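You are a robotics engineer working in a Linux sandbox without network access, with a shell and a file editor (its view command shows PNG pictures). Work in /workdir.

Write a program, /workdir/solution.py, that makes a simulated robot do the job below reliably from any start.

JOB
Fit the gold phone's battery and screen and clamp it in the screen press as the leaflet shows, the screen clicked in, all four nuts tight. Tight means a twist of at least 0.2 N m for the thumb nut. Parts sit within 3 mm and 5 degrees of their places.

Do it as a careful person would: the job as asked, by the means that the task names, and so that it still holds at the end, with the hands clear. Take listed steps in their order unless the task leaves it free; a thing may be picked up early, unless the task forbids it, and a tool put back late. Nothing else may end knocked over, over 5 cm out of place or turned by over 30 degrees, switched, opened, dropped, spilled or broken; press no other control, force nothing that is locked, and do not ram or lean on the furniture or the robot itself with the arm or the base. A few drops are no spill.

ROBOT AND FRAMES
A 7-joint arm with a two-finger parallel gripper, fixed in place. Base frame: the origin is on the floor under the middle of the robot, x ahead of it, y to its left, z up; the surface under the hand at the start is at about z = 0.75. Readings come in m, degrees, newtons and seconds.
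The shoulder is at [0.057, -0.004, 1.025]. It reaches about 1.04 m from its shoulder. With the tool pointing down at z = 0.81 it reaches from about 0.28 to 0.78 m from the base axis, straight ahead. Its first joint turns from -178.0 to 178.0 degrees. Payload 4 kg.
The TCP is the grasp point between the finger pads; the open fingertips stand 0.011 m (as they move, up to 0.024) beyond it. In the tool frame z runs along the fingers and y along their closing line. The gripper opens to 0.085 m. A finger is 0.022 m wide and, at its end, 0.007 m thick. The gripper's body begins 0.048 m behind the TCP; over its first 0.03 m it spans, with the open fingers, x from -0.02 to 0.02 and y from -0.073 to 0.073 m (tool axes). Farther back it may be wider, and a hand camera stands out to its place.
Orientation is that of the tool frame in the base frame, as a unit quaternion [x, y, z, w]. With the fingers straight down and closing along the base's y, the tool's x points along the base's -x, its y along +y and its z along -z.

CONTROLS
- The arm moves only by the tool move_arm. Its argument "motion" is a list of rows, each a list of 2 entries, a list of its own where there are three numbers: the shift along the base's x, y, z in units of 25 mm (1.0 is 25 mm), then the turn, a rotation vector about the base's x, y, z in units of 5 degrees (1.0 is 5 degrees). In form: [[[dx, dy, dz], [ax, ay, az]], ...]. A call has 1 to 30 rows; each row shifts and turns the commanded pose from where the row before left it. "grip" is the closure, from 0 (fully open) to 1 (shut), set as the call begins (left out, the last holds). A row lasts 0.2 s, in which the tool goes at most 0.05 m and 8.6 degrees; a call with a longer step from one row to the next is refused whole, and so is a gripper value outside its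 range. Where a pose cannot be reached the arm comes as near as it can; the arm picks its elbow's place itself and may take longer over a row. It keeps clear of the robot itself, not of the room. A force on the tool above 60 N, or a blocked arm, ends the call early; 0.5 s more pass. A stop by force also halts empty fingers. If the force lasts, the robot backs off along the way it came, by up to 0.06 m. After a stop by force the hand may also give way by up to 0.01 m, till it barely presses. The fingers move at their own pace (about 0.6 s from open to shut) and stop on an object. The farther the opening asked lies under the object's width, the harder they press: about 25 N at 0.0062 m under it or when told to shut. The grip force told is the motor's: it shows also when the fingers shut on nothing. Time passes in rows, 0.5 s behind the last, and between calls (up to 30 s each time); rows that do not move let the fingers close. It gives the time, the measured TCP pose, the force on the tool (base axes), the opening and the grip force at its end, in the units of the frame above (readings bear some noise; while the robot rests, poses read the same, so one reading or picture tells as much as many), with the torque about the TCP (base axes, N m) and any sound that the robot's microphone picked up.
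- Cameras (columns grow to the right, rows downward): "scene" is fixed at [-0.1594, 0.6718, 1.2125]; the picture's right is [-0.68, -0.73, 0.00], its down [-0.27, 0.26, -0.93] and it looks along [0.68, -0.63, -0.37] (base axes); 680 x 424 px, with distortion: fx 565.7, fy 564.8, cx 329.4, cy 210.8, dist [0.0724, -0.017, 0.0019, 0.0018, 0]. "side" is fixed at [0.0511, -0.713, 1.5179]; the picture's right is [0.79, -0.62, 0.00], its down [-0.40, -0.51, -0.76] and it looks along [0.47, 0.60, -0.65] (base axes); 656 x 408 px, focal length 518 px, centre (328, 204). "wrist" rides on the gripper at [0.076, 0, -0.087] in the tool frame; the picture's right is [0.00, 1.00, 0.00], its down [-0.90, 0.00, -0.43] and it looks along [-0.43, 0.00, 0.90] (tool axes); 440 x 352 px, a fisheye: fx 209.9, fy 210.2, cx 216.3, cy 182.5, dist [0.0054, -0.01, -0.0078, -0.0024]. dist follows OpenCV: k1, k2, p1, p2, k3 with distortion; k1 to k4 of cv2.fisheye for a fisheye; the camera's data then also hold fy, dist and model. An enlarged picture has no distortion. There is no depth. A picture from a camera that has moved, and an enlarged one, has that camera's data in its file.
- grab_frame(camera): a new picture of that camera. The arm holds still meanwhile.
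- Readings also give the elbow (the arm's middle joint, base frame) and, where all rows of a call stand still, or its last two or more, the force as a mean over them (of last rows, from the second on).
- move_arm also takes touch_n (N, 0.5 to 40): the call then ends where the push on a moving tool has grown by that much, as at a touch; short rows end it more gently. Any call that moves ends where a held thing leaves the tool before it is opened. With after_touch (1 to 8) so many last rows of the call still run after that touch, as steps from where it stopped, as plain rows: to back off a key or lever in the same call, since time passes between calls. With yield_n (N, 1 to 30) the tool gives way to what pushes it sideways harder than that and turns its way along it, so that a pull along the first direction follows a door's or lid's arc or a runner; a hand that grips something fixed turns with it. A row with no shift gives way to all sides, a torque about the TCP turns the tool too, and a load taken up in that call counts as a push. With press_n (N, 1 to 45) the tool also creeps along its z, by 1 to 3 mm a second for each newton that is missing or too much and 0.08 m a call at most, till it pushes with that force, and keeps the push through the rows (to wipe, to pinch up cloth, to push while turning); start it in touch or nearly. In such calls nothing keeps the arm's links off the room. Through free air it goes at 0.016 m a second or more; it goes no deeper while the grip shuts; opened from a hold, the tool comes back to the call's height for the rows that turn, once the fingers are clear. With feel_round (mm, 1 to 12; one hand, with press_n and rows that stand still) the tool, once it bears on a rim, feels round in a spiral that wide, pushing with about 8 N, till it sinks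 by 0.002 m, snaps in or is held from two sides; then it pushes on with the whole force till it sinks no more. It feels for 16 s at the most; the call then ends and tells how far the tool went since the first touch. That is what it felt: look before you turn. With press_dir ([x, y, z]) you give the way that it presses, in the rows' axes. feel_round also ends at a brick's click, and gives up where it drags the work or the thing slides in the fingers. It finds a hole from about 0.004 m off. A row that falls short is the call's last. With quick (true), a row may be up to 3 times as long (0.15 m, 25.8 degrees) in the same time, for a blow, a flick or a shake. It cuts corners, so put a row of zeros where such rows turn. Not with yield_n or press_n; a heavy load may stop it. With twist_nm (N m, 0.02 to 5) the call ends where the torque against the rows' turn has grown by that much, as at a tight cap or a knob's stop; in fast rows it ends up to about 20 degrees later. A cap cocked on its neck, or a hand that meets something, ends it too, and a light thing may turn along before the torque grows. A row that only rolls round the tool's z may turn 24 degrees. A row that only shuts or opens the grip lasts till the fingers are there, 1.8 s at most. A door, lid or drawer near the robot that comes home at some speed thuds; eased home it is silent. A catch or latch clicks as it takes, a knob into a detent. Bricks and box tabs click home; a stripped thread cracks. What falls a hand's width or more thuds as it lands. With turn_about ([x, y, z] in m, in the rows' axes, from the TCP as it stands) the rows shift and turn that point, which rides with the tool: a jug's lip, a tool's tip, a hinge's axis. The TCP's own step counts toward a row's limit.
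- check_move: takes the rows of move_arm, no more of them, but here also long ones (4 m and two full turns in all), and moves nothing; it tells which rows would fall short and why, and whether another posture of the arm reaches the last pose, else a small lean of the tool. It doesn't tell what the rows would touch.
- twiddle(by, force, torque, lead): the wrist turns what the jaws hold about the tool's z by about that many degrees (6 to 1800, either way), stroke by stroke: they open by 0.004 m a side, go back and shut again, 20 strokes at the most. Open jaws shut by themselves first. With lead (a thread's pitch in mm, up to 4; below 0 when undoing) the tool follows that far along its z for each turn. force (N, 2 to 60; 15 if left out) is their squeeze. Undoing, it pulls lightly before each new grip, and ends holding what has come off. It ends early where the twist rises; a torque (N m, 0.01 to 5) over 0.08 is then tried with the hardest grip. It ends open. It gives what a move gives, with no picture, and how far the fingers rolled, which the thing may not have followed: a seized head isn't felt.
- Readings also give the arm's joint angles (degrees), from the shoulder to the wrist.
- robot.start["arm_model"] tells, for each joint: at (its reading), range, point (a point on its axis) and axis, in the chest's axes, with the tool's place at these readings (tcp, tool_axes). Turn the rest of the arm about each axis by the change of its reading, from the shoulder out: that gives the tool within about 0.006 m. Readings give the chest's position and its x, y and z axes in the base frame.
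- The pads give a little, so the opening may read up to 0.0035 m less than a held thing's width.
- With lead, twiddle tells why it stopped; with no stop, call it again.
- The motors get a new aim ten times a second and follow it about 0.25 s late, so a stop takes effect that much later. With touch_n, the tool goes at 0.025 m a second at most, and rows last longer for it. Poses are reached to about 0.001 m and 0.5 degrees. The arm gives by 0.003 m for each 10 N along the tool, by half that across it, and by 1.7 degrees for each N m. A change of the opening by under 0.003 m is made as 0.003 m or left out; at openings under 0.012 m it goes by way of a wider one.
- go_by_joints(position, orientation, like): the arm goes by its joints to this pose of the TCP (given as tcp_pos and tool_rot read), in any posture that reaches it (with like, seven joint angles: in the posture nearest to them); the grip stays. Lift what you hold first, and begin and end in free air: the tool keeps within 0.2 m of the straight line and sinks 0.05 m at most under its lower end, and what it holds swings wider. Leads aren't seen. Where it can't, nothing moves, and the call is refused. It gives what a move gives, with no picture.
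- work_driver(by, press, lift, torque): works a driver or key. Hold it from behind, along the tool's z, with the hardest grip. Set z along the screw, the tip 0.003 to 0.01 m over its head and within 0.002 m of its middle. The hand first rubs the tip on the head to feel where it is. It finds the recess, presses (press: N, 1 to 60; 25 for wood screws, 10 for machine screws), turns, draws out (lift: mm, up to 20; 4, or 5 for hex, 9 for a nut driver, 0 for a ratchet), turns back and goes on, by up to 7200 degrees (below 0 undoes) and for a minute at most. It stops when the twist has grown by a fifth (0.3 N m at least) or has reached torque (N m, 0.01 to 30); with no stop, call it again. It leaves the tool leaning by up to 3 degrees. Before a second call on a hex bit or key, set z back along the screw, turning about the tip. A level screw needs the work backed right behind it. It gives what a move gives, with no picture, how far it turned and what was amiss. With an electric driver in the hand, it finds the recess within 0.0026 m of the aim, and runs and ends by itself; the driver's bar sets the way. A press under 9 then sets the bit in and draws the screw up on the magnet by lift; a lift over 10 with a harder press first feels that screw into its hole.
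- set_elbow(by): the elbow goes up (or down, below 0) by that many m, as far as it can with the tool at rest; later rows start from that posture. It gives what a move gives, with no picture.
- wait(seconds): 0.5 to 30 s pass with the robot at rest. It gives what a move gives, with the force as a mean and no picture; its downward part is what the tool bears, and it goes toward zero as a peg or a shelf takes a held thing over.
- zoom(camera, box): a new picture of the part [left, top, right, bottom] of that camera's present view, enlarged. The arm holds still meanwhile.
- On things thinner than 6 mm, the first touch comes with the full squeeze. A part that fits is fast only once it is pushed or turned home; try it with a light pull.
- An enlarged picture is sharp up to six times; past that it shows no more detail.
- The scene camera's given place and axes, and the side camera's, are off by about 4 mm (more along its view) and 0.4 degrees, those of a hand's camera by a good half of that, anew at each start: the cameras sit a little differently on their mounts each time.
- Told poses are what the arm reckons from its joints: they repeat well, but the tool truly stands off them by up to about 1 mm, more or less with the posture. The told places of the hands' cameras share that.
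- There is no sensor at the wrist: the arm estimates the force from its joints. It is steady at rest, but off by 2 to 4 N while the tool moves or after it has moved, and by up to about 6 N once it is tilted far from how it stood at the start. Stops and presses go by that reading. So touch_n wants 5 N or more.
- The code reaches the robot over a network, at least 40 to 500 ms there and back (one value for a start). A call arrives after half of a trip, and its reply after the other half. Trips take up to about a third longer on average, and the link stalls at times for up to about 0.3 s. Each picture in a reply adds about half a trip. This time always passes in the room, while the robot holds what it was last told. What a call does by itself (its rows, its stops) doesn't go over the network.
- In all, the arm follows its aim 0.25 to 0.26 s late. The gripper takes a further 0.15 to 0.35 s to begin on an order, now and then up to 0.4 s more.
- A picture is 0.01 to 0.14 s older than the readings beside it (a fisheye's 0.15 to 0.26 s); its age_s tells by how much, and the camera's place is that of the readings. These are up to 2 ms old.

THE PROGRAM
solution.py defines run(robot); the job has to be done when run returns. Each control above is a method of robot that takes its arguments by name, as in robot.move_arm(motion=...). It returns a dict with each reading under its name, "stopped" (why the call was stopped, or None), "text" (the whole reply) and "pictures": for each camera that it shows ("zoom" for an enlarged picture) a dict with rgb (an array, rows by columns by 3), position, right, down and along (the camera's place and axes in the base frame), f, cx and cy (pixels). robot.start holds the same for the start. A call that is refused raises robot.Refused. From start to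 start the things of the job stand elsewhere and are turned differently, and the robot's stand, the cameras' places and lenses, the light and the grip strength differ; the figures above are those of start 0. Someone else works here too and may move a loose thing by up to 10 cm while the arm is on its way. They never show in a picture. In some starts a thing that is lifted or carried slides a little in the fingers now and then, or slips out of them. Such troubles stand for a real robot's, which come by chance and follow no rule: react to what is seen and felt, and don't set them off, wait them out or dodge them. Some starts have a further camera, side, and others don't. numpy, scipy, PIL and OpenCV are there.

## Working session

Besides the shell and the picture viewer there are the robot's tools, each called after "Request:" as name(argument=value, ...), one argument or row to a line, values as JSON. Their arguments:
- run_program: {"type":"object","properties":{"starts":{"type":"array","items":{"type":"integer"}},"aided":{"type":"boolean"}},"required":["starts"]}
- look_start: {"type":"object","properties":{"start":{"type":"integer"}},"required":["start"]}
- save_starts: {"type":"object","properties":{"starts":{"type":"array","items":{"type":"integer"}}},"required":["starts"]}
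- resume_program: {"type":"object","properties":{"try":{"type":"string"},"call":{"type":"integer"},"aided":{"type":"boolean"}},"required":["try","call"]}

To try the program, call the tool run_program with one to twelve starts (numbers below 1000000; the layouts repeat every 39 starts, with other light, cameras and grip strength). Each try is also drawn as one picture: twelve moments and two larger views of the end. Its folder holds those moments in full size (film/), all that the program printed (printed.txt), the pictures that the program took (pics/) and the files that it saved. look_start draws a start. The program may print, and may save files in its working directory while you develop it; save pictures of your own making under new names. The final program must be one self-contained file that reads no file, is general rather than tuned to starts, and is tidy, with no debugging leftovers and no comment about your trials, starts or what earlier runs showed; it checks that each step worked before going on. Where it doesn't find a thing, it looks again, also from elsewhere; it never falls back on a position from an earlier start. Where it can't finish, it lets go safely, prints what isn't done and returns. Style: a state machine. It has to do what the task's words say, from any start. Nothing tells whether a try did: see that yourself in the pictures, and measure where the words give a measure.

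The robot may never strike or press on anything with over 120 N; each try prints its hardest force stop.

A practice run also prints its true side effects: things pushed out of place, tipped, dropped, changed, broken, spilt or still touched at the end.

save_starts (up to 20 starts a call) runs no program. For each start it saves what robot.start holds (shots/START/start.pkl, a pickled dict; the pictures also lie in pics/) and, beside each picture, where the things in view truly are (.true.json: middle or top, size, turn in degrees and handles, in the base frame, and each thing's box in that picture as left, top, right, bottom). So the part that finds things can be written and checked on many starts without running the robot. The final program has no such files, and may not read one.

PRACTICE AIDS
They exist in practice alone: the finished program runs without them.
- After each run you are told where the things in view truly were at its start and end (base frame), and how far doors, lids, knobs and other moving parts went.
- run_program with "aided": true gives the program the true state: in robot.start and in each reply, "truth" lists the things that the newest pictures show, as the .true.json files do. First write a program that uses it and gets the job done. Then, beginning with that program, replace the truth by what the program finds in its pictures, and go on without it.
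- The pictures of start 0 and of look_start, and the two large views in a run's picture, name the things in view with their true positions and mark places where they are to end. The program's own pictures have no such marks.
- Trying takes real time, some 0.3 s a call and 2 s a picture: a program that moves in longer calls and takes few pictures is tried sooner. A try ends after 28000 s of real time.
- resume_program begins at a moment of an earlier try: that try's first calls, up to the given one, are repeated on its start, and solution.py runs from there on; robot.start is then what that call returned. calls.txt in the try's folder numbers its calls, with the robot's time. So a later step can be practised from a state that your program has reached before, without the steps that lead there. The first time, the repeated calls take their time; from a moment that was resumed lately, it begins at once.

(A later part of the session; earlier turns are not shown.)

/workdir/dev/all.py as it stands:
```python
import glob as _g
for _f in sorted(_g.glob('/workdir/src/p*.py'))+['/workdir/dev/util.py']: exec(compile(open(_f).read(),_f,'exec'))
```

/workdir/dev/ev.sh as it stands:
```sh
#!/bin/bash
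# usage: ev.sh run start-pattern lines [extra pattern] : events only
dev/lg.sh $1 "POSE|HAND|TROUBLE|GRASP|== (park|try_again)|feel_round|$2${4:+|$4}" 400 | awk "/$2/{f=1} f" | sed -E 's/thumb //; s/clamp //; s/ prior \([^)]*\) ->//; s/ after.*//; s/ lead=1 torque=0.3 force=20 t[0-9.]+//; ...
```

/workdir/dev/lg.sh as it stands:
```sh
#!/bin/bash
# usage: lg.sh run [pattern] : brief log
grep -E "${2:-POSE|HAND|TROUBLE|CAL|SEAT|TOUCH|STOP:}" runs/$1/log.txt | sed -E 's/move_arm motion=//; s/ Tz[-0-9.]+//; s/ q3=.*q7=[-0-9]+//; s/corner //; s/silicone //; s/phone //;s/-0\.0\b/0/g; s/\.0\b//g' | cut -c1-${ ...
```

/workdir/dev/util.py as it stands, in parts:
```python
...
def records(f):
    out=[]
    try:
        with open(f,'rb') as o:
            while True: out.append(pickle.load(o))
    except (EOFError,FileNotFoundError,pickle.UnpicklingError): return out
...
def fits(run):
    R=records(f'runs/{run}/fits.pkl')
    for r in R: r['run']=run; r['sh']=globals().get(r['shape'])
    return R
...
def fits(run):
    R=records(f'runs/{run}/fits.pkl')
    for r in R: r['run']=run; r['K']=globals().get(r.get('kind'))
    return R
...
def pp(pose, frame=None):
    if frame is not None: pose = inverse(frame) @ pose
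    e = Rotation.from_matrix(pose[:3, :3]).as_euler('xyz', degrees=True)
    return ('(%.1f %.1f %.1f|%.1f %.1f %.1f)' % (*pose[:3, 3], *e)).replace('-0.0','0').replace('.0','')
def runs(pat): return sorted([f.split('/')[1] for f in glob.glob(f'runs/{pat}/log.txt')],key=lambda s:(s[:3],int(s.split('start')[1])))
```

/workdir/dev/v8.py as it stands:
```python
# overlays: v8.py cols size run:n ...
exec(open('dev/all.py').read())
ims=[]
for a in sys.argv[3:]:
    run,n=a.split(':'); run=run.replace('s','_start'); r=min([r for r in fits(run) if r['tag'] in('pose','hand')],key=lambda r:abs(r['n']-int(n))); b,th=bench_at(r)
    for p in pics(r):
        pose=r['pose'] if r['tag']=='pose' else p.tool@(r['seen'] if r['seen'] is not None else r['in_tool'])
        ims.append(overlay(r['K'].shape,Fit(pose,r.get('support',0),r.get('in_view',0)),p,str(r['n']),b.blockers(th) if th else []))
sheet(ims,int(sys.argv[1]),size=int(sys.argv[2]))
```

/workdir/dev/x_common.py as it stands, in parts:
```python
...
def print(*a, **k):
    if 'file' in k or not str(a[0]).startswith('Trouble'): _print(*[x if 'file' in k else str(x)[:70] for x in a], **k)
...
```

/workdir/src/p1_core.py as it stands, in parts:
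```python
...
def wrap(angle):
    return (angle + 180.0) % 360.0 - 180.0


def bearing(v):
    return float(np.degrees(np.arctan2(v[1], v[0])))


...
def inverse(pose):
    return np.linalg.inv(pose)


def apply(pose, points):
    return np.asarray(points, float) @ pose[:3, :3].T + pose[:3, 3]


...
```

```bash
cd /workdir && dev/lg.sh 016_start0 "twiddle|== (tighten|run_down|finish)" 200 | sed -E 's/ lead=1 torque=0.3 force=20//; s/the twist at the wrist rose to the torque asked for/TIGHT/' | cut -c1-175; echo; grep -E "^== " runs/016_start0/log.txt | head -0; python - <<'X'
import re,collections
T=collections.Counter(); N=collections.Counter(); cur=None; last=0
for l in open('/workdir/runs/016_start0/log.txt'):
    if l.startswith('=='): cur=l.split()[1]; N[cur]+=1
    m=re.search(r' t([0-9.]+) \(',l)
    if m: t=float(m[1]); T[cur]+=t-last; last=t
print({k:(round(v),N[k]) for k,v in T.items()})
X
```

```text
== run_down run down thumb nut [14] after #730
#744 twiddle by=1080 t1165.8 (27.8 -47.2 70.9|0.1 0.9 80) F[-1.3, -0.9, -0.3] g38.4/0.1  ['fingers rolled: 980', 'strokes: 6']
== run_down run down thumb nut [16] after #794
#807 twiddle by=1080 t1329.5 (-28.3 -47.6 72|-0.3 0.5 74.7) F[-1.7, -1.4, 0.3] g38.1/0  ['fingers rolled: 980', 'strokes: 6']
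== run_down run down thumb nut [18] after #1020
#1029 twiddle by=1080 t1762.1 (28.1 48.6 71.2|0 -0.1 59.9) F[-0.6, 0.6, -0.5] g38.9/0.1  ['fingers rolled: 1000', 'strokes: 6']
== run_down run down thumb nut [20] after #1190
#1202 twiddle by=1080 t2095.7 (-28.2 48 72.3|0.5 0.5 53.6) F[-1.5, 0.1, -0.4] g38.1/0.1  ['fingers rolled: 1000', 'strokes: 6']
== tighten tighten thumb nut [21] after #1204
#1215 twiddle by=280 t2141.8 (27.9 -47.7 70.4|-0.3 -0.1 -119.5) F[-1, -0.6, -1] g38.9/0.1  ['fingers rolled: 280', 'strokes: 3']
#1223 twiddle by=280 t2163.7 (-27.9 48.6 71.9|-0.1 0.1 53.5) F[-0.7, -0.8, 0.3] g38.4/0.1  ['fingers rolled: 280', 'strokes: 2']
#1237 twiddle by=280 t2211.1 (-28.3 -47.5 71.2|0.1 0.1 -125.6) F[-1.4, -1, -1.5] g38.9/0  ['fingers rolled: 280', 'strokes: 3']
#1244 twiddle by=280 t2232.3 (27.6 47.9 70.2|0.1 -0.2 60.1) F[-1.5, 0.1, -0.1] g38.1/0  ['fingers rolled: 280', 'strokes: 2']
#1253 twiddle by=280 t2273.7 (27.9 -47.8 69.5|-0.6 0 -120.3) F[0.6, 0.3, -0.2] g38.1/0.1  ['fingers rolled: 280', 'strokes: 3']
#1261 twiddle by=280 t2295.8 (-28.2 48.6 71.7|-0.3 0 53.5) F[-1.9, 0.9, -1.3] g38.9/0.1  ['fingers rolled: 280', 'strokes: 2']
#1273 twiddle by=280 t2340.8 (-27.8 -47.3 70.2|-0.4 0.2 -125.8) F[-2, -0.9, 0.9] g38.1/0  ['fingers rolled: 280', 'strokes: 3']
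#1291 twiddle by=280 t2375.5 (28.2 48.7 69.5|0 0.1 60.3) F[-0.8, 0.9, 0.5] g38.4/0  ['fingers rolled: 280', 'strokes: 2']
#1307 twiddle by=280 t2425 (27.7 -47.3 69.5|0.2 0.4 -120.1) F[-0.1, -0.3, 0.1] g38.4/0  ['fingers rolled: 280', 'strokes: 3']
#1315 twiddle by=280 t2446.9 (-27.8 48.9 70.7|0 0 53.5) F[-0.3, -0.2, -0.2] g38.9/0  ['fingers rolled: 280', 'strokes: 2']
#1328 twiddle by=280 t2492.4 (-27.9 -47.5 69.9|-0.4 0.2 -125.8) F[-1.6, 0.3, -1.1] g38.4/0.1  ['fingers rolled: 280', 'strokes: 3']
#1339 twiddle by=280 t2518.4 (27.9 48.2 69|0.1 0 60.3) F[0.5, 0.5, 0.9] g38.9/0.1  ['fingers rolled: 280', 'strokes: 2']
#1349 twiddle by=280 t2560.4 (28.1 -46.9 69|0.1 -0.3 -119.7) F[-0.9, 0.4, -0.7] g38.9/0.1  ['fingers rolled: 280', 'strokes: 3']
#1357 twiddle by=280 t2588.3 (-28 48.2 70.5|-0.3 -0.1 -53.3) F[-1.2, 0.9, -0.8] g38.1/0.2 STOP:TIGHT ['fingers rolled: 61', 'st
#1369 twiddle by=280 t2630.3 (-28.4 -47.6 70.1|-0.1 0.1 -111.4) F[0.4, -0.6, -0.5] g39.2/0.1 STOP:TIGHT ['fingers rolled: 260',
#1377 twiddle by=280 t2660.5 (28.1 48.2 69.4|-0.3 -0.2 -177.8) F[-0.3, 0.8, -0.9] g39.2/0 STOP:TIGHT ['fingers rolled: 148', 's
#1385 twiddle by=280 t2684.7 (28.1 -48 69.9|0.1 -0.3 -29.1) F[-0.2, -0.5, 0.7] g38.1/0 STOP:TIGHT ['fingers rolled: 2', 'stroke
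#1393 twiddle by=280 t2709.5 (-28.3 48.7 70.2|0.1 0 -99.8) F[-1.3, 0.4, -0.4] g39.2/0 STOP:TIGHT ['fingers rolled: 61', 'stroke
#1401 twiddle by=280 t2731.4 (-27.7 -48.1 70|0.2 0.2 -39.9) F[-0.8, -1.1, -1.5] g39.2/0.1 STOP:TIGHT ['fingers rolled: 11', 'st
#1409 twiddle by=280 t2757 (28 48.4 69.8|0.3 0 -59) F[-0.8, 0.5, -0.4] g39.2/0.1 STOP:TIGHT ['fingers rolled: 55', 'strokes: 2'
== finish [] after #1410

{None: (1, 0), 'find_press': (20, 1), 'calibrate': (31, 1), 'survey': (152, 5), 'inspect': (521, 41), 'pick': (338, 24), 'park': (57, 4), 'carry': (109, 20), 'insert': (340, 20), 'release': (49, 17), 'recover': (19, 5), 'click_in': (23, 1), 'start_thread': (63, 5), 'run_down': (380, 4), 'try_again': (4, 3), 'tighten': (652, 1), 'finish': (2, 1)}
```

```bash
cd /workdir && dev/ev.sh 016_start12 'POSE' 90 'left the tool' | cut -c1-110
```

```text
  POSE stop (74.7 93.1 -14.1|0.2 0.4 -60.2) 0.88 1.00
  GRASP ('(-9.5 0 29.5|0 -6 0)',(-8,0,15),(42),np.False_)
== park fit stop [0]
  HAND stop (-0.1 0 0|0 0 0)
  POSE stop (50.2 109.8 -13.7|0.3 -1 -60) 0.95 1.00
  GRASP ('(0 -8 29.6|0 0 -90)',(0,-8,15),(42),True)
  HAND stop (0 -0.2 0|0 0 0)
  POSE stop (59.4 -27.2 0.1|-0.2 0 90.3) 0.93 1.00
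  POSE stop (-62.3 133 -13.7|-0.1 -1.3 57.3) 0.85 1.00
  GRASP ('(-8 0 29.6|0 0 180)',(-8,0,15),(42),True)
  HAND stop (0.2 0 0|0 0 0)
#169 5 FR (-67.6 -26.9 29|1 -0.3 -179.7) F[0.4,-0.7,-0.3] g28.1/25.5 STOP:: it sank and bears again,or is held
  POSE stop (-59.5 -27.1 0.3|0 -0.2 0.1) 0.96 1.00
  POSE stop (309.5 -37 -11|-0.3 0.2 97.4) 0.65 1.00
  GRASP ('(-8 0 29.6|0 0 180)',(-8,0,15),(42),True)
  HAND stop (0.1 0 0|0 0 0)
  POSE stop (60.1 27.2 0.3|0 1.1 179.9) 0.89 1.00
  POSE stop (314.2 207 -13.5|0.1 0.2 -147.2) 0.95 1.00
  GRASP ('(0 -8 29.6|0 0 90)',(0,-8,15),(42),True)
  HAND stop (0.1 -0.1 0|0 0 0)
  POSE stop (-59.7 27.2 0.2|0 -0.3 -89.9) 0.89 1.00
  POSE pad (210.1 77 -2.1|0.6 0 0.1) 0.96 1.00
  GRASP ('(0 0 20.6|0 0 180)',(0,0,2.5),(72),True)
  HAND pad (-0.1 0.1 0|0 0 0)
  POSE pad (-0.2 0.2 0.6|-3.2 -0.1 0.1) 0.93 0.74
  POSE body (210.2 -11 -2.2|0.6 -0.3 0.1) 0.88 1.00
  GRASP ('(0 0 20.9|0 0 180)',(0,0,3.5),(72),True)
#346 8 (-0.9 0.3 83.4|0 0 -179.7) F[-1.7,0.5,0.3] g49.3/0.1 STOP:: the held thing left the tool 
!! TROUBLE in carry a move was : the held thing left the tool
  POSE body (0.8 -0.3 6|0.5 0.1 0.1) 0.89 0.89
  POSE battery (209.9 -92.9 -3.2|0.3 -0.7 0) 0.91 1.00
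  GRASP ('(0 1.6 18.2|0 -6 -90)',(0,0,2),(82),True)
  HAND battery (-0.1 0.1 0|0 0 -0.1)
  POSE battery (-8 6.6 9.7|-5.2 0.5 0.3) 0.86 1.00
  GRASP ('(0 -3.2 19.1|0 12 -90)',(0,0,2),(82),True)
  HAND battery (0 2.8 -3.9|-5.6 0 0)
#437 4 (-6.8 -1.6 43.1|0.3 17.7 -89.6) F[-0.6,0.8,1.4] g63.4/0.1 STOP:: the held thing left the tool 
!! TROUBLE in insert a move was : the held thing left the tool
  POSE battery (-5.7 4.2 9.7|-0.1 1.6 0.8) 0.89 1.00
  GRASP ('(0 0 17.3|0 0 -90)',(0,0,2),(82),True)
  HAND battery (0 0.3 0|0 0 0)
  POSE battery (-8.1 6.8 9.4|-2.4 2.2 1.4) 0.84 1.00
  POSE screen (-210.6 154.2 -2|-0.1 -0.1 0.9) 0.98 1.00
  GRASP ('(0 0 18|0 0 180)',(0,0,1),(69),True)
  HAND screen (0.1 0.1 0|0 0 -0.1)
  POSE screen (0.8 0 14|-0.6 -0.3 0.3) 0.86 0.99
  POSE cushion (-209.3 67.9 -2|0.7 0 0.9) 0.96 1.00
  GRASP ('(0 0 20.9|0 0 180)',(0,0,3),(72),True)
  HAND cushion (0.7 0 -2.5|0 -2.2 0)
  POSE cushion (-0.4 -0.1 14.2|-0.8 -0.1 -0.2) 0.88 0.79
  POSE pressure plate (-207.8 -20 -2.4|-0.8 -0.1 1) 0.89 0.97
  GRASP ('(1.7 0 21.2|0 -6 180)',(0,0,4.5),(72),True)
  HAND pressure plate (0 0 0|0 0 -0.1)
  POSE pressure plate (-0.1 0 19.9|-0.8 -0.3 -0.1) 0.76 1.00
  POSE bar (-351.9 43.8 -10.8|0.3 -0.1 -29.1) 0.89 1.00
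  GRASP ('(10.6 0 27.3|0 -30 180)',(0,0,6),(37.55257414504344),np.False_)
== park fit bar [11]
  HAND bar (0.3 0 0|0 0 0)
  POSE bar (38.9 119.2 -13.4|-1.6 -0.1 0.2) 0.90 1.00
  GRASP ('(-20 0 27.2|0 0 180)',(-20,0,6),(32),False)
== park fit bar [11]
  HAND bar (-0.2 0 0|0 0 -0.1)
  POSE bar (49.7 109.9 -13.5|1.9 0.1 -179.9) 0.89 1.00
  GRASP ('(-20 0 27.2|0 0 0)',(-20,0,6),(32),False)
== park fit bar [11]
  HAND bar (0.1 -0.1 0|0 0 -0.1)
  POSE bar (49.8 109 -13.4|1.2 0.1 -179.8) 0.94 1.00
  GRASP ('(-20 0 27.2|0 0 180)',(-20,0,6),(32),False)
== park fit bar [11]
  HAND bar (-0.2 0.1 0|0 0 -0.2)
  POSE bar (50.3 109.1 -13.3|-0.3 0 -179.8) 0.90 1.00
  GRASP ('(-2.2 0 27.1|0 6 180)',(0,0,6),(32),np.False_)
== park fit bar [11]
  HAND bar (-0.2 0.1 0|0 0 -0.1)
  POSE bar (60.4 109.8 -12.5|-0.2 0.1 -179.8) 0.84 1.00
  GRASP ('(0 0 27.2|0 0 180)',(0,0,6),(32),True)
  HAND bar (0 0.1 0|0 0 -0.1)
  POSE bar (27.9 -0.4 29.2|0.1 0.1 90.2) 0.94 0.84
  POSE bar (-378.9 -85.4 -11.9|2 -1.8 -30.6) 0.93 1.00
  GRASP ('(15.8 0 25.2|0 -48 -180)',(0,0,6),(54.97692091636716),np.False_)
== park fit bar [12]
  HAND bar (-3.8 0 0|0 0 0)
  POSE bar (18.2 130.4 -13.3|-0.7 -0.2 0.1) 0.94 1.00
  GRASP ('(0 0 27.2|0 0 180)',(0,0,6),(32),True)
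  HAND bar (0 0.1 0|0 0 -0.1)
  POSE bar (-28.2 -0.4 29.1|0.5 0.1 90.4) 0.98 0.82
  POSE nut (124.6 -73.9 -12.2|-7.9 -12.2 14.9) 0.77 1.00
  GRASP ('(0.1 0 29.2|0 0 0)',(0,0,11),(39.5),True)
#911 4 (117.4 -71.4 55.6|-0.7 -14.5 -16.1) F[-0.4,0.6,-0.5] g0/21.5 STOP:: the held thing left the tool 
!! TROUBLE in pick a move was : the held thing left the tool
```

```bash
cd /workdir && cat > /tmp/t.py <<'X'
exec(open('dev/all.py').read())
R=fits('016_start12')
r=[r for r in R if r['tag']=='pose' and r['kind']=='BATTERY'][1]
print([t for t in (r['truth']['things'] if isinstance(r['truth'],dict) else r['truth']) if 'batt' in t['name'] or 'body' in t['name']])
for run in runs('016*'):
  for r in fits(run):
    if r['tag']=='pose' and r['kind'] in('BATTERY',):
        T=r['truth']['things'] if isinstance(r['truth'],dict) else r['truth']
        P=inverse(r['press'])
        if abs(apply(P,r['pose'][:3,3])[0])<60:
            print(run,r['n'],pp(r['pose'],r['press']),'%.2f'%r['support'],[(t['name'][:12],apply(P,np.array(t['centre'])*1000).round(1).tolist(),round(t['size'][2]*1000)) for t in T if ('batt' in t['name'] or 'body' in t['name']) and 'centre' in t and abs(apply(P,np.array(t['centre'])*1000)[0])<60])
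X
python /tmp/t.py
```

```text
[{'name': 'phone body', 'centre': [0.634, -0.224, 0.773], 'size': [0.122, 0.058, 0.007], 'yaw': -90.0, 'tilt': 0, 'foot_top_z': [0.769, 0.776]}, {'name': 'slim battery', 'centre': [0.626, -0.232, 0.773], 'size': [0.068, 0.034, 0.004], 'yaw': -90.0, 'tilt': 0, 'foot_top_z': [0.77, 0.775]}]
016_start0 384 (-8.5 6.1 8.3|2.9 3.4 1.1) 0.88 [('phone body', [0.2, -0.1, 9.0], 7), ('slim battery', [-7.8, 6.9, 9.0], 4)]
016_start3 377 (-8.8 6.5 9.4|-3.2 3.2 1.5) 0.81 [('phone body', [-2.4, 0.3, 8.8], 7), ('slim battery', [-9.4, 6.3, 9.8], 4)]
016_start3 415 (-8.7 7 8.4|-1.9 -0.2 -0.2) 0.81 [('phone body', [-2.4, 0.3, 8.8], 7), ('slim battery', [-9.4, 6.3, 9.8], 4)]
016_start4 450 (-7.6 6.8 7.9|2.9 0.6 0.1) 0.85 [('phone body', [-1.4, 0.1, 9.1], 7), ('slim battery', [-8.4, 7.1, 9.1], 4)]
016_start6 418 (-8.7 6.7 9.8|-3.8 2.1 1.2) 0.83 [('phone body', [0.8, 0.6, 8.9], 7), ('slim battery', [-7.2, 6.6, 9.9], 4)]
016_start6 452 (-8.8 8.6 8|2.6 0 -0.8) 0.91 [('phone body', [0.8, 0.6, 8.9], 7), ('slim battery', [-7.2, 8.6, 9.9], 4)]
016_start12 420 (-8 6.6 9.7|-5.2 0.5 0.3) 0.86 [('phone body', [2.2, -1.1, 9.3], 7), ('slim battery', [-5.8, 6.9, 9.3], 4)]
016_start12 474 (-5.7 4.2 9.7|-0.1 1.6 0.8) 0.89 [('phone body', [1.2, -0.1, 9.3], 7), ('slim battery', [-3.8, 3.9, 11.3], 4)]
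016_start12 502 (-8.1 6.8 9.4|-2.4 2.2 1.4) 0.84 [('phone body', [1.2, -0.1, 9.3], 7), ('slim battery', [-6.8, 5.9, 10.3], 4)]
```

```bash
cd /workdir && rm -f pics/a.png && python dev/v8.py 4 440 016s12:420 016s12:474 016s6:418 016s6:452 016s0:384 016s12:376
```

```text
(no output)
```

View /workdir/pics/a.png

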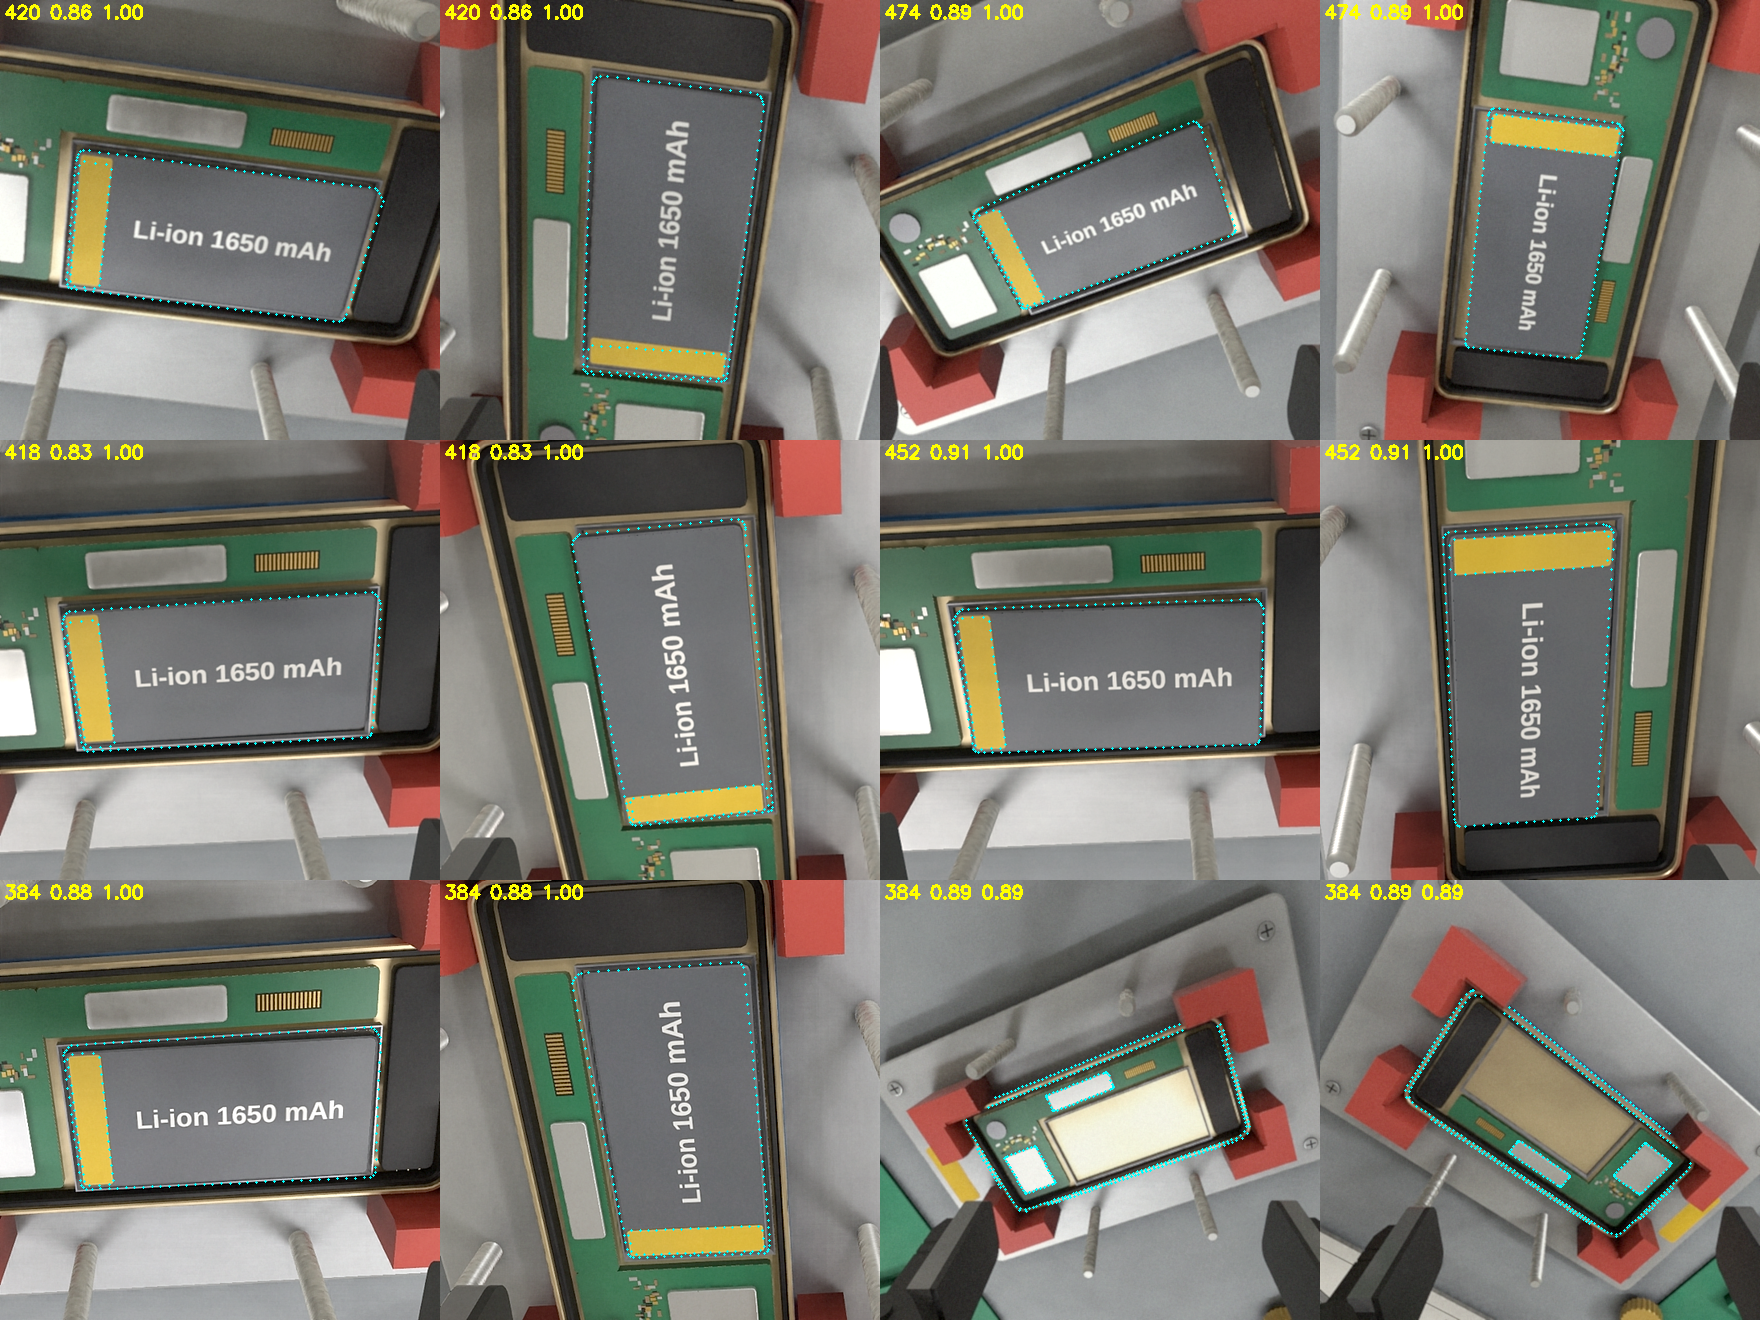

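```bash
cd /workdir && cat > dev/tr.py <<'X'
# tr.py run name : true history of a thing (press frame), only changes
exec(open('dev/all.py').read())
for run in runs(sys.argv[1]):
    F=[r for r in fits(run) if r['press'] is not None]
    if not F: continue
    P=inverse(F[0]['press']); last={}; out=[]
    for n,(name,k,r) in enumerate(records(f'runs/{run}/replies.pkl'),1):
        T=r.get('truth') or []; T=T['things'] if isinstance(T,dict) else T
        for t in T:
            if sys.argv[2] in t['name'] and 'centre' in t:
                key=(tuple(t['centre']),t['yaw'],t['tilt'],tuple(t['foot_top_z']))
                if key not in last:
                    last[key]=1; c=apply(P,np.array(t['centre'])*1000)
                    if len(sys.argv)<4 or abs(c[0])<80 and abs(c[1])<60: out.append('#%d(%.0f,%.0f,%.0f z%.0f-%.0f t%s y%.0f)'%(n,*c[:2],t['centre'][2]*1000-764,*(np.array(t['foot_top_z'])*1000-764),t['tilt'],wrap(t['yaw']-bearing(F[0]['press'][:3,0]))))
    print(run,' '.join(out))
X
python dev/tr.py '016*' battery 1; python dev/tr.py '016*' screen 1 | grep -v press
```

```text
016_start0 #359(-8,6,65 z62-68 t1 y-179) #363(-8,6,19 z15-22 t3 y-179) #364(-8,6,19 z16-22 t3 y-179) #366(-7,7,19 z16-22 t3 y-179) #370(-8,6,19 z16-23 t3 y-179) #372(-8,7,19 z16-23 t3 y-179) #375(-7,5,11 z9-14 t0 y-179) #376(-8,7,9 z6-11 t0 y180) #482(-8,7,8 z6-11 t0 y180) #483(-8,7,8 z6-10 t0 y180) #488(-8,8,8 z6-11 t0 y180) #490(-8,8,9 z6-11 t0 y180) #1315(-9,8,8 z6-10 t0 y180) #1328(-8,8,8 z6-10 t0 y180) #1377(-8,8,8 z5-10 t0 y180) #1385(-9,8,8 z5-10 t0 y180)
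016_start1 
016_start2 
016_start3 #341(-10,6,65 z62-68 t2 y-180) #345(-9,6,21 z18-24 t2 y-180) #346(-9,5,21 z18-24 t2 y-180) #348(-9,4,21 z18-24 t2 y-180) #353(-10,5,21 z18-24 t2 y-180) #355(-9,5,22 z18-25 t2 y-180) #356(-9,5,21 z18-25 t2 y-180) #358(-10,6,21 z18-24 t2 y-180) #360(-8,5,21 z18-24 t2 y-180) #364(-9,5,21 z17-24 t2 y-180) #366(-9,5,13 z9-16 t2 y-180) #367(-9,6,10 z6-13 t4 y-180) #462(-9,5,10 z6-13 t4 y-180) #464(-10,5,10 z6-13 t4 y-180) #465(-10,5,9 z6-13 t4 y-180) #468(-10,7,8 z6-10 t0 y-180) #471(-10,7,8 z6-11 t0 y-180) #472(-10,7,9 z6-11 t0 y-180) #545(-10,6,9 z6-11 t0 y-180) #622(-10,6,8 z6-11 t0 y-180)
016_start4 #432(-8,5,64 z62-66 t0 y180) #433(-8,6,64 z62-66 t0 y180) #436(-8,6,20 z18-22 t0 y180) #437(-8,6,20 z18-23 t0 y180) #439(-9,6,11 z9-13 t0 y180) #440(-8,7,9 z6-11 t0 y180)
016_start6 #391(-7,7,65 z63-68 t1 y-180) #392(-7,7,65 z63-67 t1 y-180) #395(-7,6,21 z19-23 t0 y-180) #396(-7,6,21 z19-24 t0 y-180) #398(-8,7,21 z18-23 t0 y-180) #401(-8,7,20 z18-23 t0 y-180) #404(-7,7,21 z18-23 t0 y-180) #406(-7,7,21 z19-23 t0 y-180) #407(-7,7,21 z19-24 t0 y-180) #409(-7,7,12 z9-14 t1 y-180) #410(-7,7,10 z6-13 t4 y-179) #428(-8,7,10 z6-13 t4 y-180) #429(-8,7,49 z46-53 t4 y-180) #430(-7,7,62 z59-65 t4 y179) #431(-7,7,62 z58-65 t4 y179) #434(-7,10,19 z16-23 t4 y179) #436(-7,9,19 z16-23 t4 y179) #437(-7,9,20 z16-23 t4 y179) #442(-7,9,11 z7-14 t5 y179) #443(-7,9,10 z6-13 t4 y179) #501(-7,8,10 z6-13 t4 y179) #502(-7,8,10 z6-13 t3 y179) #505(-7,9,9 z6-13 t3 y179) #508(-7,8,8 z6-10 t0 y-180) #510(-7,8,8 z6-11 t0 y-180) #511(-7,9,8 z6-11 t0 y-180) #513(-7,9,9 z6-11 t0 y-180) #542(-7,8,9 z6-11 t0 y-180)
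016_start7 
016_start12 #402(-6,6,64 z61-66 t1 y180) #406(-6,6,19 z16-22 t1 y180) #407(-6,6,19 z17-22 t1 y180) #409(-6,5,12 z9-15 t1 y180) #410(-6,7,9 z6-11 t0 y180) #428(-7,6,9 z6-11 t0 y180) #429(-7,7,47 z45-50 t0 y180) #430(-5,7,60 z58-62 t0 y180) #431(-6,7,60 z58-62 t0 y180) #434(-6,4,20 z16-24 t6 y180) #435(-6,4,21 z17-25 t6 y180) #436(-4,4,11 z8-14 t2 y-179) #437(-4,4,11 z9-13 t0 y-179) #482(-5,4,11 z9-13 t0 y-179) #483(-5,4,51 z48-53 t1 y-179) #488(-6,6,20 z17-22 t1 y180) #491(-6,5,11 z9-14 t0 y180) #492(-7,6,10 z6-13 t4 y-179) #543(-6,5,10 z6-13 t4 y-179) #561(-6,6,10 z6-13 t3 y-179) #562(-6,7,8 z6-11 t0 y180) #563(-6,7,8 z6-10 t0 y180)
016_start0 #450(2,-1,64 z62-66 t2 y180) #451(1,-1,64 z62-67 t2 y180) #452(1,-1,64 z62-66 t2 y180) #454(1,-0,30 z28-33 t2 y180) #455(1,-0,31 z29-33 t2 y180) #456(1,-0,31 z28-33 t2 y180) #457(2,-0,31 z29-33 t2 y180) #460(1,1,31 z28-33 t2 y180) #463(1,-0,17 z15-19 t2 y180) #464(0,-0,14 z12-15 t0 y180) #482(0,1,13 z12-15 t0 y180) #483(0,-0,13 z12-15 t0 y180) #484(0,-0,13 z12-14 t0 y180) #486(0,-0,12 z11-13 t0 y180) #488(0,1,12 z11-14 t0 y180) #1315(0,1,12 z11-13 t0 y-179) #1339(0,1,12 z11-13 t0 y180) #1349(0,1,12 z10-13 t0 y-179) #1369(0,1,11 z10-13 t0 y-179)
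016_start1 
016_start2 
016_start3 #434(-2,0,63 z62-65 t1 y-180) #435(-2,0,63 z61-65 t1 y-180) #437(-2,0,30 z28-31 t1 y-180) #438(-2,0,30 z28-32 t1 y-180) #441(-2,0,30 z29-32 t1 y-180) #443(-1,0,16 z15-18 t1 y-180) #444(-2,0,14 z13-16 t1 y-180) #462(-2,-1,14 z13-16 t1 y-180) #463(-2,-1,14 z12-15 t0 y-180) #467(-2,-1,13 z12-15 t0 y-180) #468(-2,-1,12 z11-13 t0 y-180) #471(-2,-1,12 z11-14 t0 y-180) #472(-2,0,12 z11-14 t0 y-180) #500(-1,-1,12 z11-14 t0 y-180)
016_start4 
016_start6 #471(2,1,63 z61-66 t2 y-180) #472(1,1,63 z61-66 t2 y-180) #476(-0,2,31 z28-33 t2 y-180) #477(-0,2,31 z29-33 t2 y-180) #479(-0,1,31 z29-33 t2 y-180) #480(-0,1,31 z28-33 t2 y-180) #481(-0,1,30 z28-33 t2 y-180) #484(-0,1,16 z14-18 t2 y-180) #485(1,-0,14 z13-16 t1 y-180) #501(1,-0,14 z12-16 t0 y-180) #502(1,-0,14 z12-15 t0 y-180) #504(1,1,14 z12-15 t0 y-180) #505(1,1,13 z12-15 t0 y-180) #507(1,1,13 z11-15 t1 y-180) #508(1,1,12 z11-13 t0 y-180) #510(1,2,12 z11-14 t0 y-180) #582(1,1,12 z11-14 t0 y-180)
016_start7 
016_start12 #522(2,-0,63 z61-65 t2 y180) #526(2,-0,30 z28-32 t2 y180) #529(1,-0,30 z28-32 t2 y180) #530(1,-1,30 z28-32 t2 y180) #532(2,-0,30 z28-33 t2 y180) #534(2,-1,31 z29-33 t2 y180) #540(2,-1,30 z28-32 t2 y180) #542(2,-1,31 z29-32 t2 y180) #543(2,-0,15 z13-17 t2 y180) #544(2,-0,14 z13-16 t1 y180) #560(2,-1,14 z13-16 t1 y180) #561(2,-0,14 z12-15 t0 y180) #562(2,-0,13 z12-15 t0 y180) #564(2,-0,13 z12-14 t0 y180) #567(2,-0,12 z11-13 t0 y180) #569(2,-0,12 z11-14 t0 y180)
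```

```bash
cd /workdir && dev/ev.sh 016_start4 'POSE screen' 24 'SPOT screen' | cut -c1-110; python dev/tr.py '016_start4' 'screen' | cut -c1-600; echo; dev/ev.sh 016_start7 'POSE' 75 | cut -c1-100
```

```text
  POSE screen (-208 150.8 -2.5|-0.1 -0.2 -1.1) 0.94 1.00
  GRASP ('(0 0 18|0 0 180)',(0,0,1),(69),True)
!! TROUBLE in carry synthetic drop
  SPOT screen 0.54@-174,124 0.15@-34,-0 0.06@32,-2 0.12@74,-0 0.12@-74,0 0.01@74,188
  POSE screen (-172.7 124.2 -3.5|14.4 0 -1.3) 0.97 1.00
  GRASP ('(40 1 21.7|0 0 180)',(40,0,1),(69),False)
!! TROUBLE in pick the screen is not in the fingers
  SPOT screen 0.51@-174,124 0.07@-34,-2 0.05@18,-4 0.06@-392,90 0.07@-142,-22 0.03@74,174
  POSE screen (-172.4 124.1 -3.7|14.4 0 -1.3) 0.90 1.00
  GRASP ('(40 1 22|0 0 180)',(40,0,1),(69),False)
!! TROUBLE in pick the screen is not in the fingers
  SPOT screen 0.53@-174,124 0.11@-10,-0 0.11@-50,0 0.09@38,0 0.03@324,212 0.03@82,178
  POSE screen (-172.3 124.1 -3.6|14.3 -0.1 -1.3) 0.97 1.00
  GRASP ('(40 1 21.7|0 0 0)',(40,0,1),(69),False)
!! TROUBLE in pick the screen is not in the fingers
  SPOT screen 0.54@-174,124 0.15@-4,0 0.06@36,-2 0.11@-50,0 0.03@-138,6 0.03@-64,114
  POSE screen (-172.4 124.6 -3.9|14.4 -0.1 -1.2) 0.97 1.00
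  GRASP ('(40 1 22|0 0 0)',(40,0,1),(69),False)
016_start4 #1(-209,150,-2 z-3--1 t0 y179) #469(-209,150,-2 z-3-0 t1 y179) #470(-209,149,39 z37-40 t1 y179) #471(-209,149,64 z62-65 t1 y179) #472(-173,124,-3 z-11-5 t14 y179) #610(-173,124,-3 z-11-5 t15 y179)

  POSE bar (-317.8 159.9 -10.8|-0.7 0.1 4.1) 0.95 1.00
  GRASP ('(0 0 27.2|0 0 180)',(0,0,6),(32),True)
!! TROUBLE in carry synthetic drop
  POSE bar (-121 70.7 3.1|-1.3 2.2 -54.3) 0.88 1.00
  GRASP ('(0 0 27.2|0 0 180)',(0,0,6),(32),True)
  HAND bar (0.1 -0.1 0.4|0.1 -1.9 0.1)
  POSE bar (27.7 -0.2 0.8|0.3 0.1 89.7) 0.95 0.80
  POSE bar (-354.7 -73.4 -11|-0.5 -2.2 11.9) 0.95 1.00
  GRASP ('(15.8 0 25.2|0 -48 180)',(0,0,6),(32),np.False_)
== park fit bar [13]
  HAND bar (2 0 0|0 0 0)
  POSE bar (-61.3 140.1 0.4|-1.2 -10.3 0) 0.90 1.00
  GRASP ('(0 0 27.2|0 0 180)',(0,0,6),(32),True)
!! TROUBLE in carry synthetic drop
  POSE bar (-84.4 2.4 1.9|1.2 1.5 -38.1) 0.91 1.00
  GRASP ('(0 0 27.2|0 0 180)',(0,0,6),(32),True)
  HAND bar (0.3 0 0|0 0 0.1)
  POSE bar (-28 -0.3 1.2|0 0 89.8) 0.98 0.80
  POSE nut (59.7 -94.4 -14.2|0.8 -1.1 -137.4) 0.80 1.00
  GRASP ('(-1.9 0 28.7|0 -6 0)',(0,0,11),(39.5),np.False_)
== park fit nut [14]
  HAND nut (-0.4 0 -0.7|0 -2.5 0)
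  POSE nut (13.5 110.6 2.9|-3.8 -32.4 59.7) 0.14 1.00
!! TROUBLE in inspect the nut is not seen where it was expected
  POSE nut (114.7 -18.2 -14.1|-0.7 1.4 51.1) 0.80 1.00
  GRASP ('(4 0 28.8|0 0 0)',(4,0,11),(39.5),True)
!! TROUBLE in carry synthetic drop
  POSE nut (7.6 82.6 1.7|178.5 1.9 42) 0.74 1.00
  GRASP None
!! TROUBLE in plan the nut cannot be grasped where it lies
  POSE nut (312.8 206.3 -13.9|-1.4 2.3 48.2) 0.82 1.00
  GRASP ('(0 0 28.8|0 0 0)',(0,0,11),(39.5),True)
  HAND nut (-0.7 0 0|0 0 0)
  POSE nut (27.5 -48.3 45.1|-2.5 -2 -91) 0.79 1.00
  POSE nut (7.1 81.7 -20.6|-1.1 -2.8 -102.1) 0.44 1.00
!! TROUBLE in inspect the nut is not seen where it was expected
  POSE nut (7.6 82.7 1.8|179.7 2.4 90.7) 0.74 1.00
  GRASP ('(15.6 -0.2 -10.6|-180 42 -180)',(4,0,11),(32.5),np.False_)
!! TROUBLE in pick the fingers met something on their way to the nut
  POSE nut (113.6 -18 -13.4|0 2 13.5) 0.77 1.00
  GRASP ('(0 0 28.8|0 0 0)',(0,0,11),(39.5),True)
!! TROUBLE in carry synthetic drop
  POSE nut (108.2 13.7 -10.9|0 29.4 -91.5) 0.69 1.00
  GRASP ('(10.6 3 32.5|0 30 0)',(0,0,11),(39.5),np.False_)
== park fit nut [16]
  HAND nut None
  POSE nut (164.9 13.5 -6.1|-30.1 -41.4 32.2) 0.42 1.00
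!! TROUBLE in inspect the nut is not seen where it was expected
  POSE nut (380.4 147.7 -14|-2.5 1.4 75.8) 0.79 1.00
  GRASP ('(0 0 28.8|0 0 0)',(0,0,11),(39.5),True)
  HAND nut (-1.6 0 -1.5|0 0.3 0)
  POSE nut (-28.1 -47.9 45.3|-0.5 0.5 -131.9) 0.79 1.00
  POSE nut (7 82.3 -20|0.4 1.5 -49) 0.47 1.00
!! TROUBLE in inspect the nut is not seen where it was expected
  POSE nut (7.6 82.6 1.6|-177.9 1.5 146.7) 0.73 1.00
  GRASP None
!! TROUBLE in plan the nut cannot be grasped where it lies
  POSE nut (116.2 23.4 -13.6|0.3 3.8 40.8) 0.76 1.00
  GRASP ('(0 0 28.8|0 0 0)',(0,0,11),(39.5),True)
!! TROUBLE in carry synthetic drop
  POSE nut (119.2 -46.1 -14.5|-1.4 2.1 48.6) 0.78 1.00
  GRASP ('(0 0 28.8|0 0 0)',(0,0,11),(39.5),True)
  HAND nut (-1.1 0 0|0 0 0)
  POSE nut (28.4 48.3 45.5|3.1 0.6 -71.8) 0.77 1.00
  POSE nut (7.5 82.7 -20|1.2 2.4 -90.4) 0.46 1.00
!! TROUBLE in inspect the nut is not seen where it was expected
  POSE nut (7.4 82.5 2|177.4 0.3 1.5) 0.74 1.00
  GRASP ('(15.6 -0.3 -10.5|-180 42 -180)',(4,0,11),(32.5),np.False_)
!! TROUBLE in pick the fingers met something on their way to the nut
  POSE nut (5.6 84.6 -18.5|7.3 14.5 -31) 0.45 1.00
!! TROUBLE in inspect the nut is not seen where it was expected
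  POSE nut (221 14 -3|-9.8 69.6 -12.9) 0.36 1.00
!! TROUBLE in inspect the nut is not seen where it was expected
  POSE nut (248.6 -94.4 6.4|-101.7 -78.8 101.6) 0.31 1.00
!! TROUBLE in inspect the nut is not seen where it was expected
```

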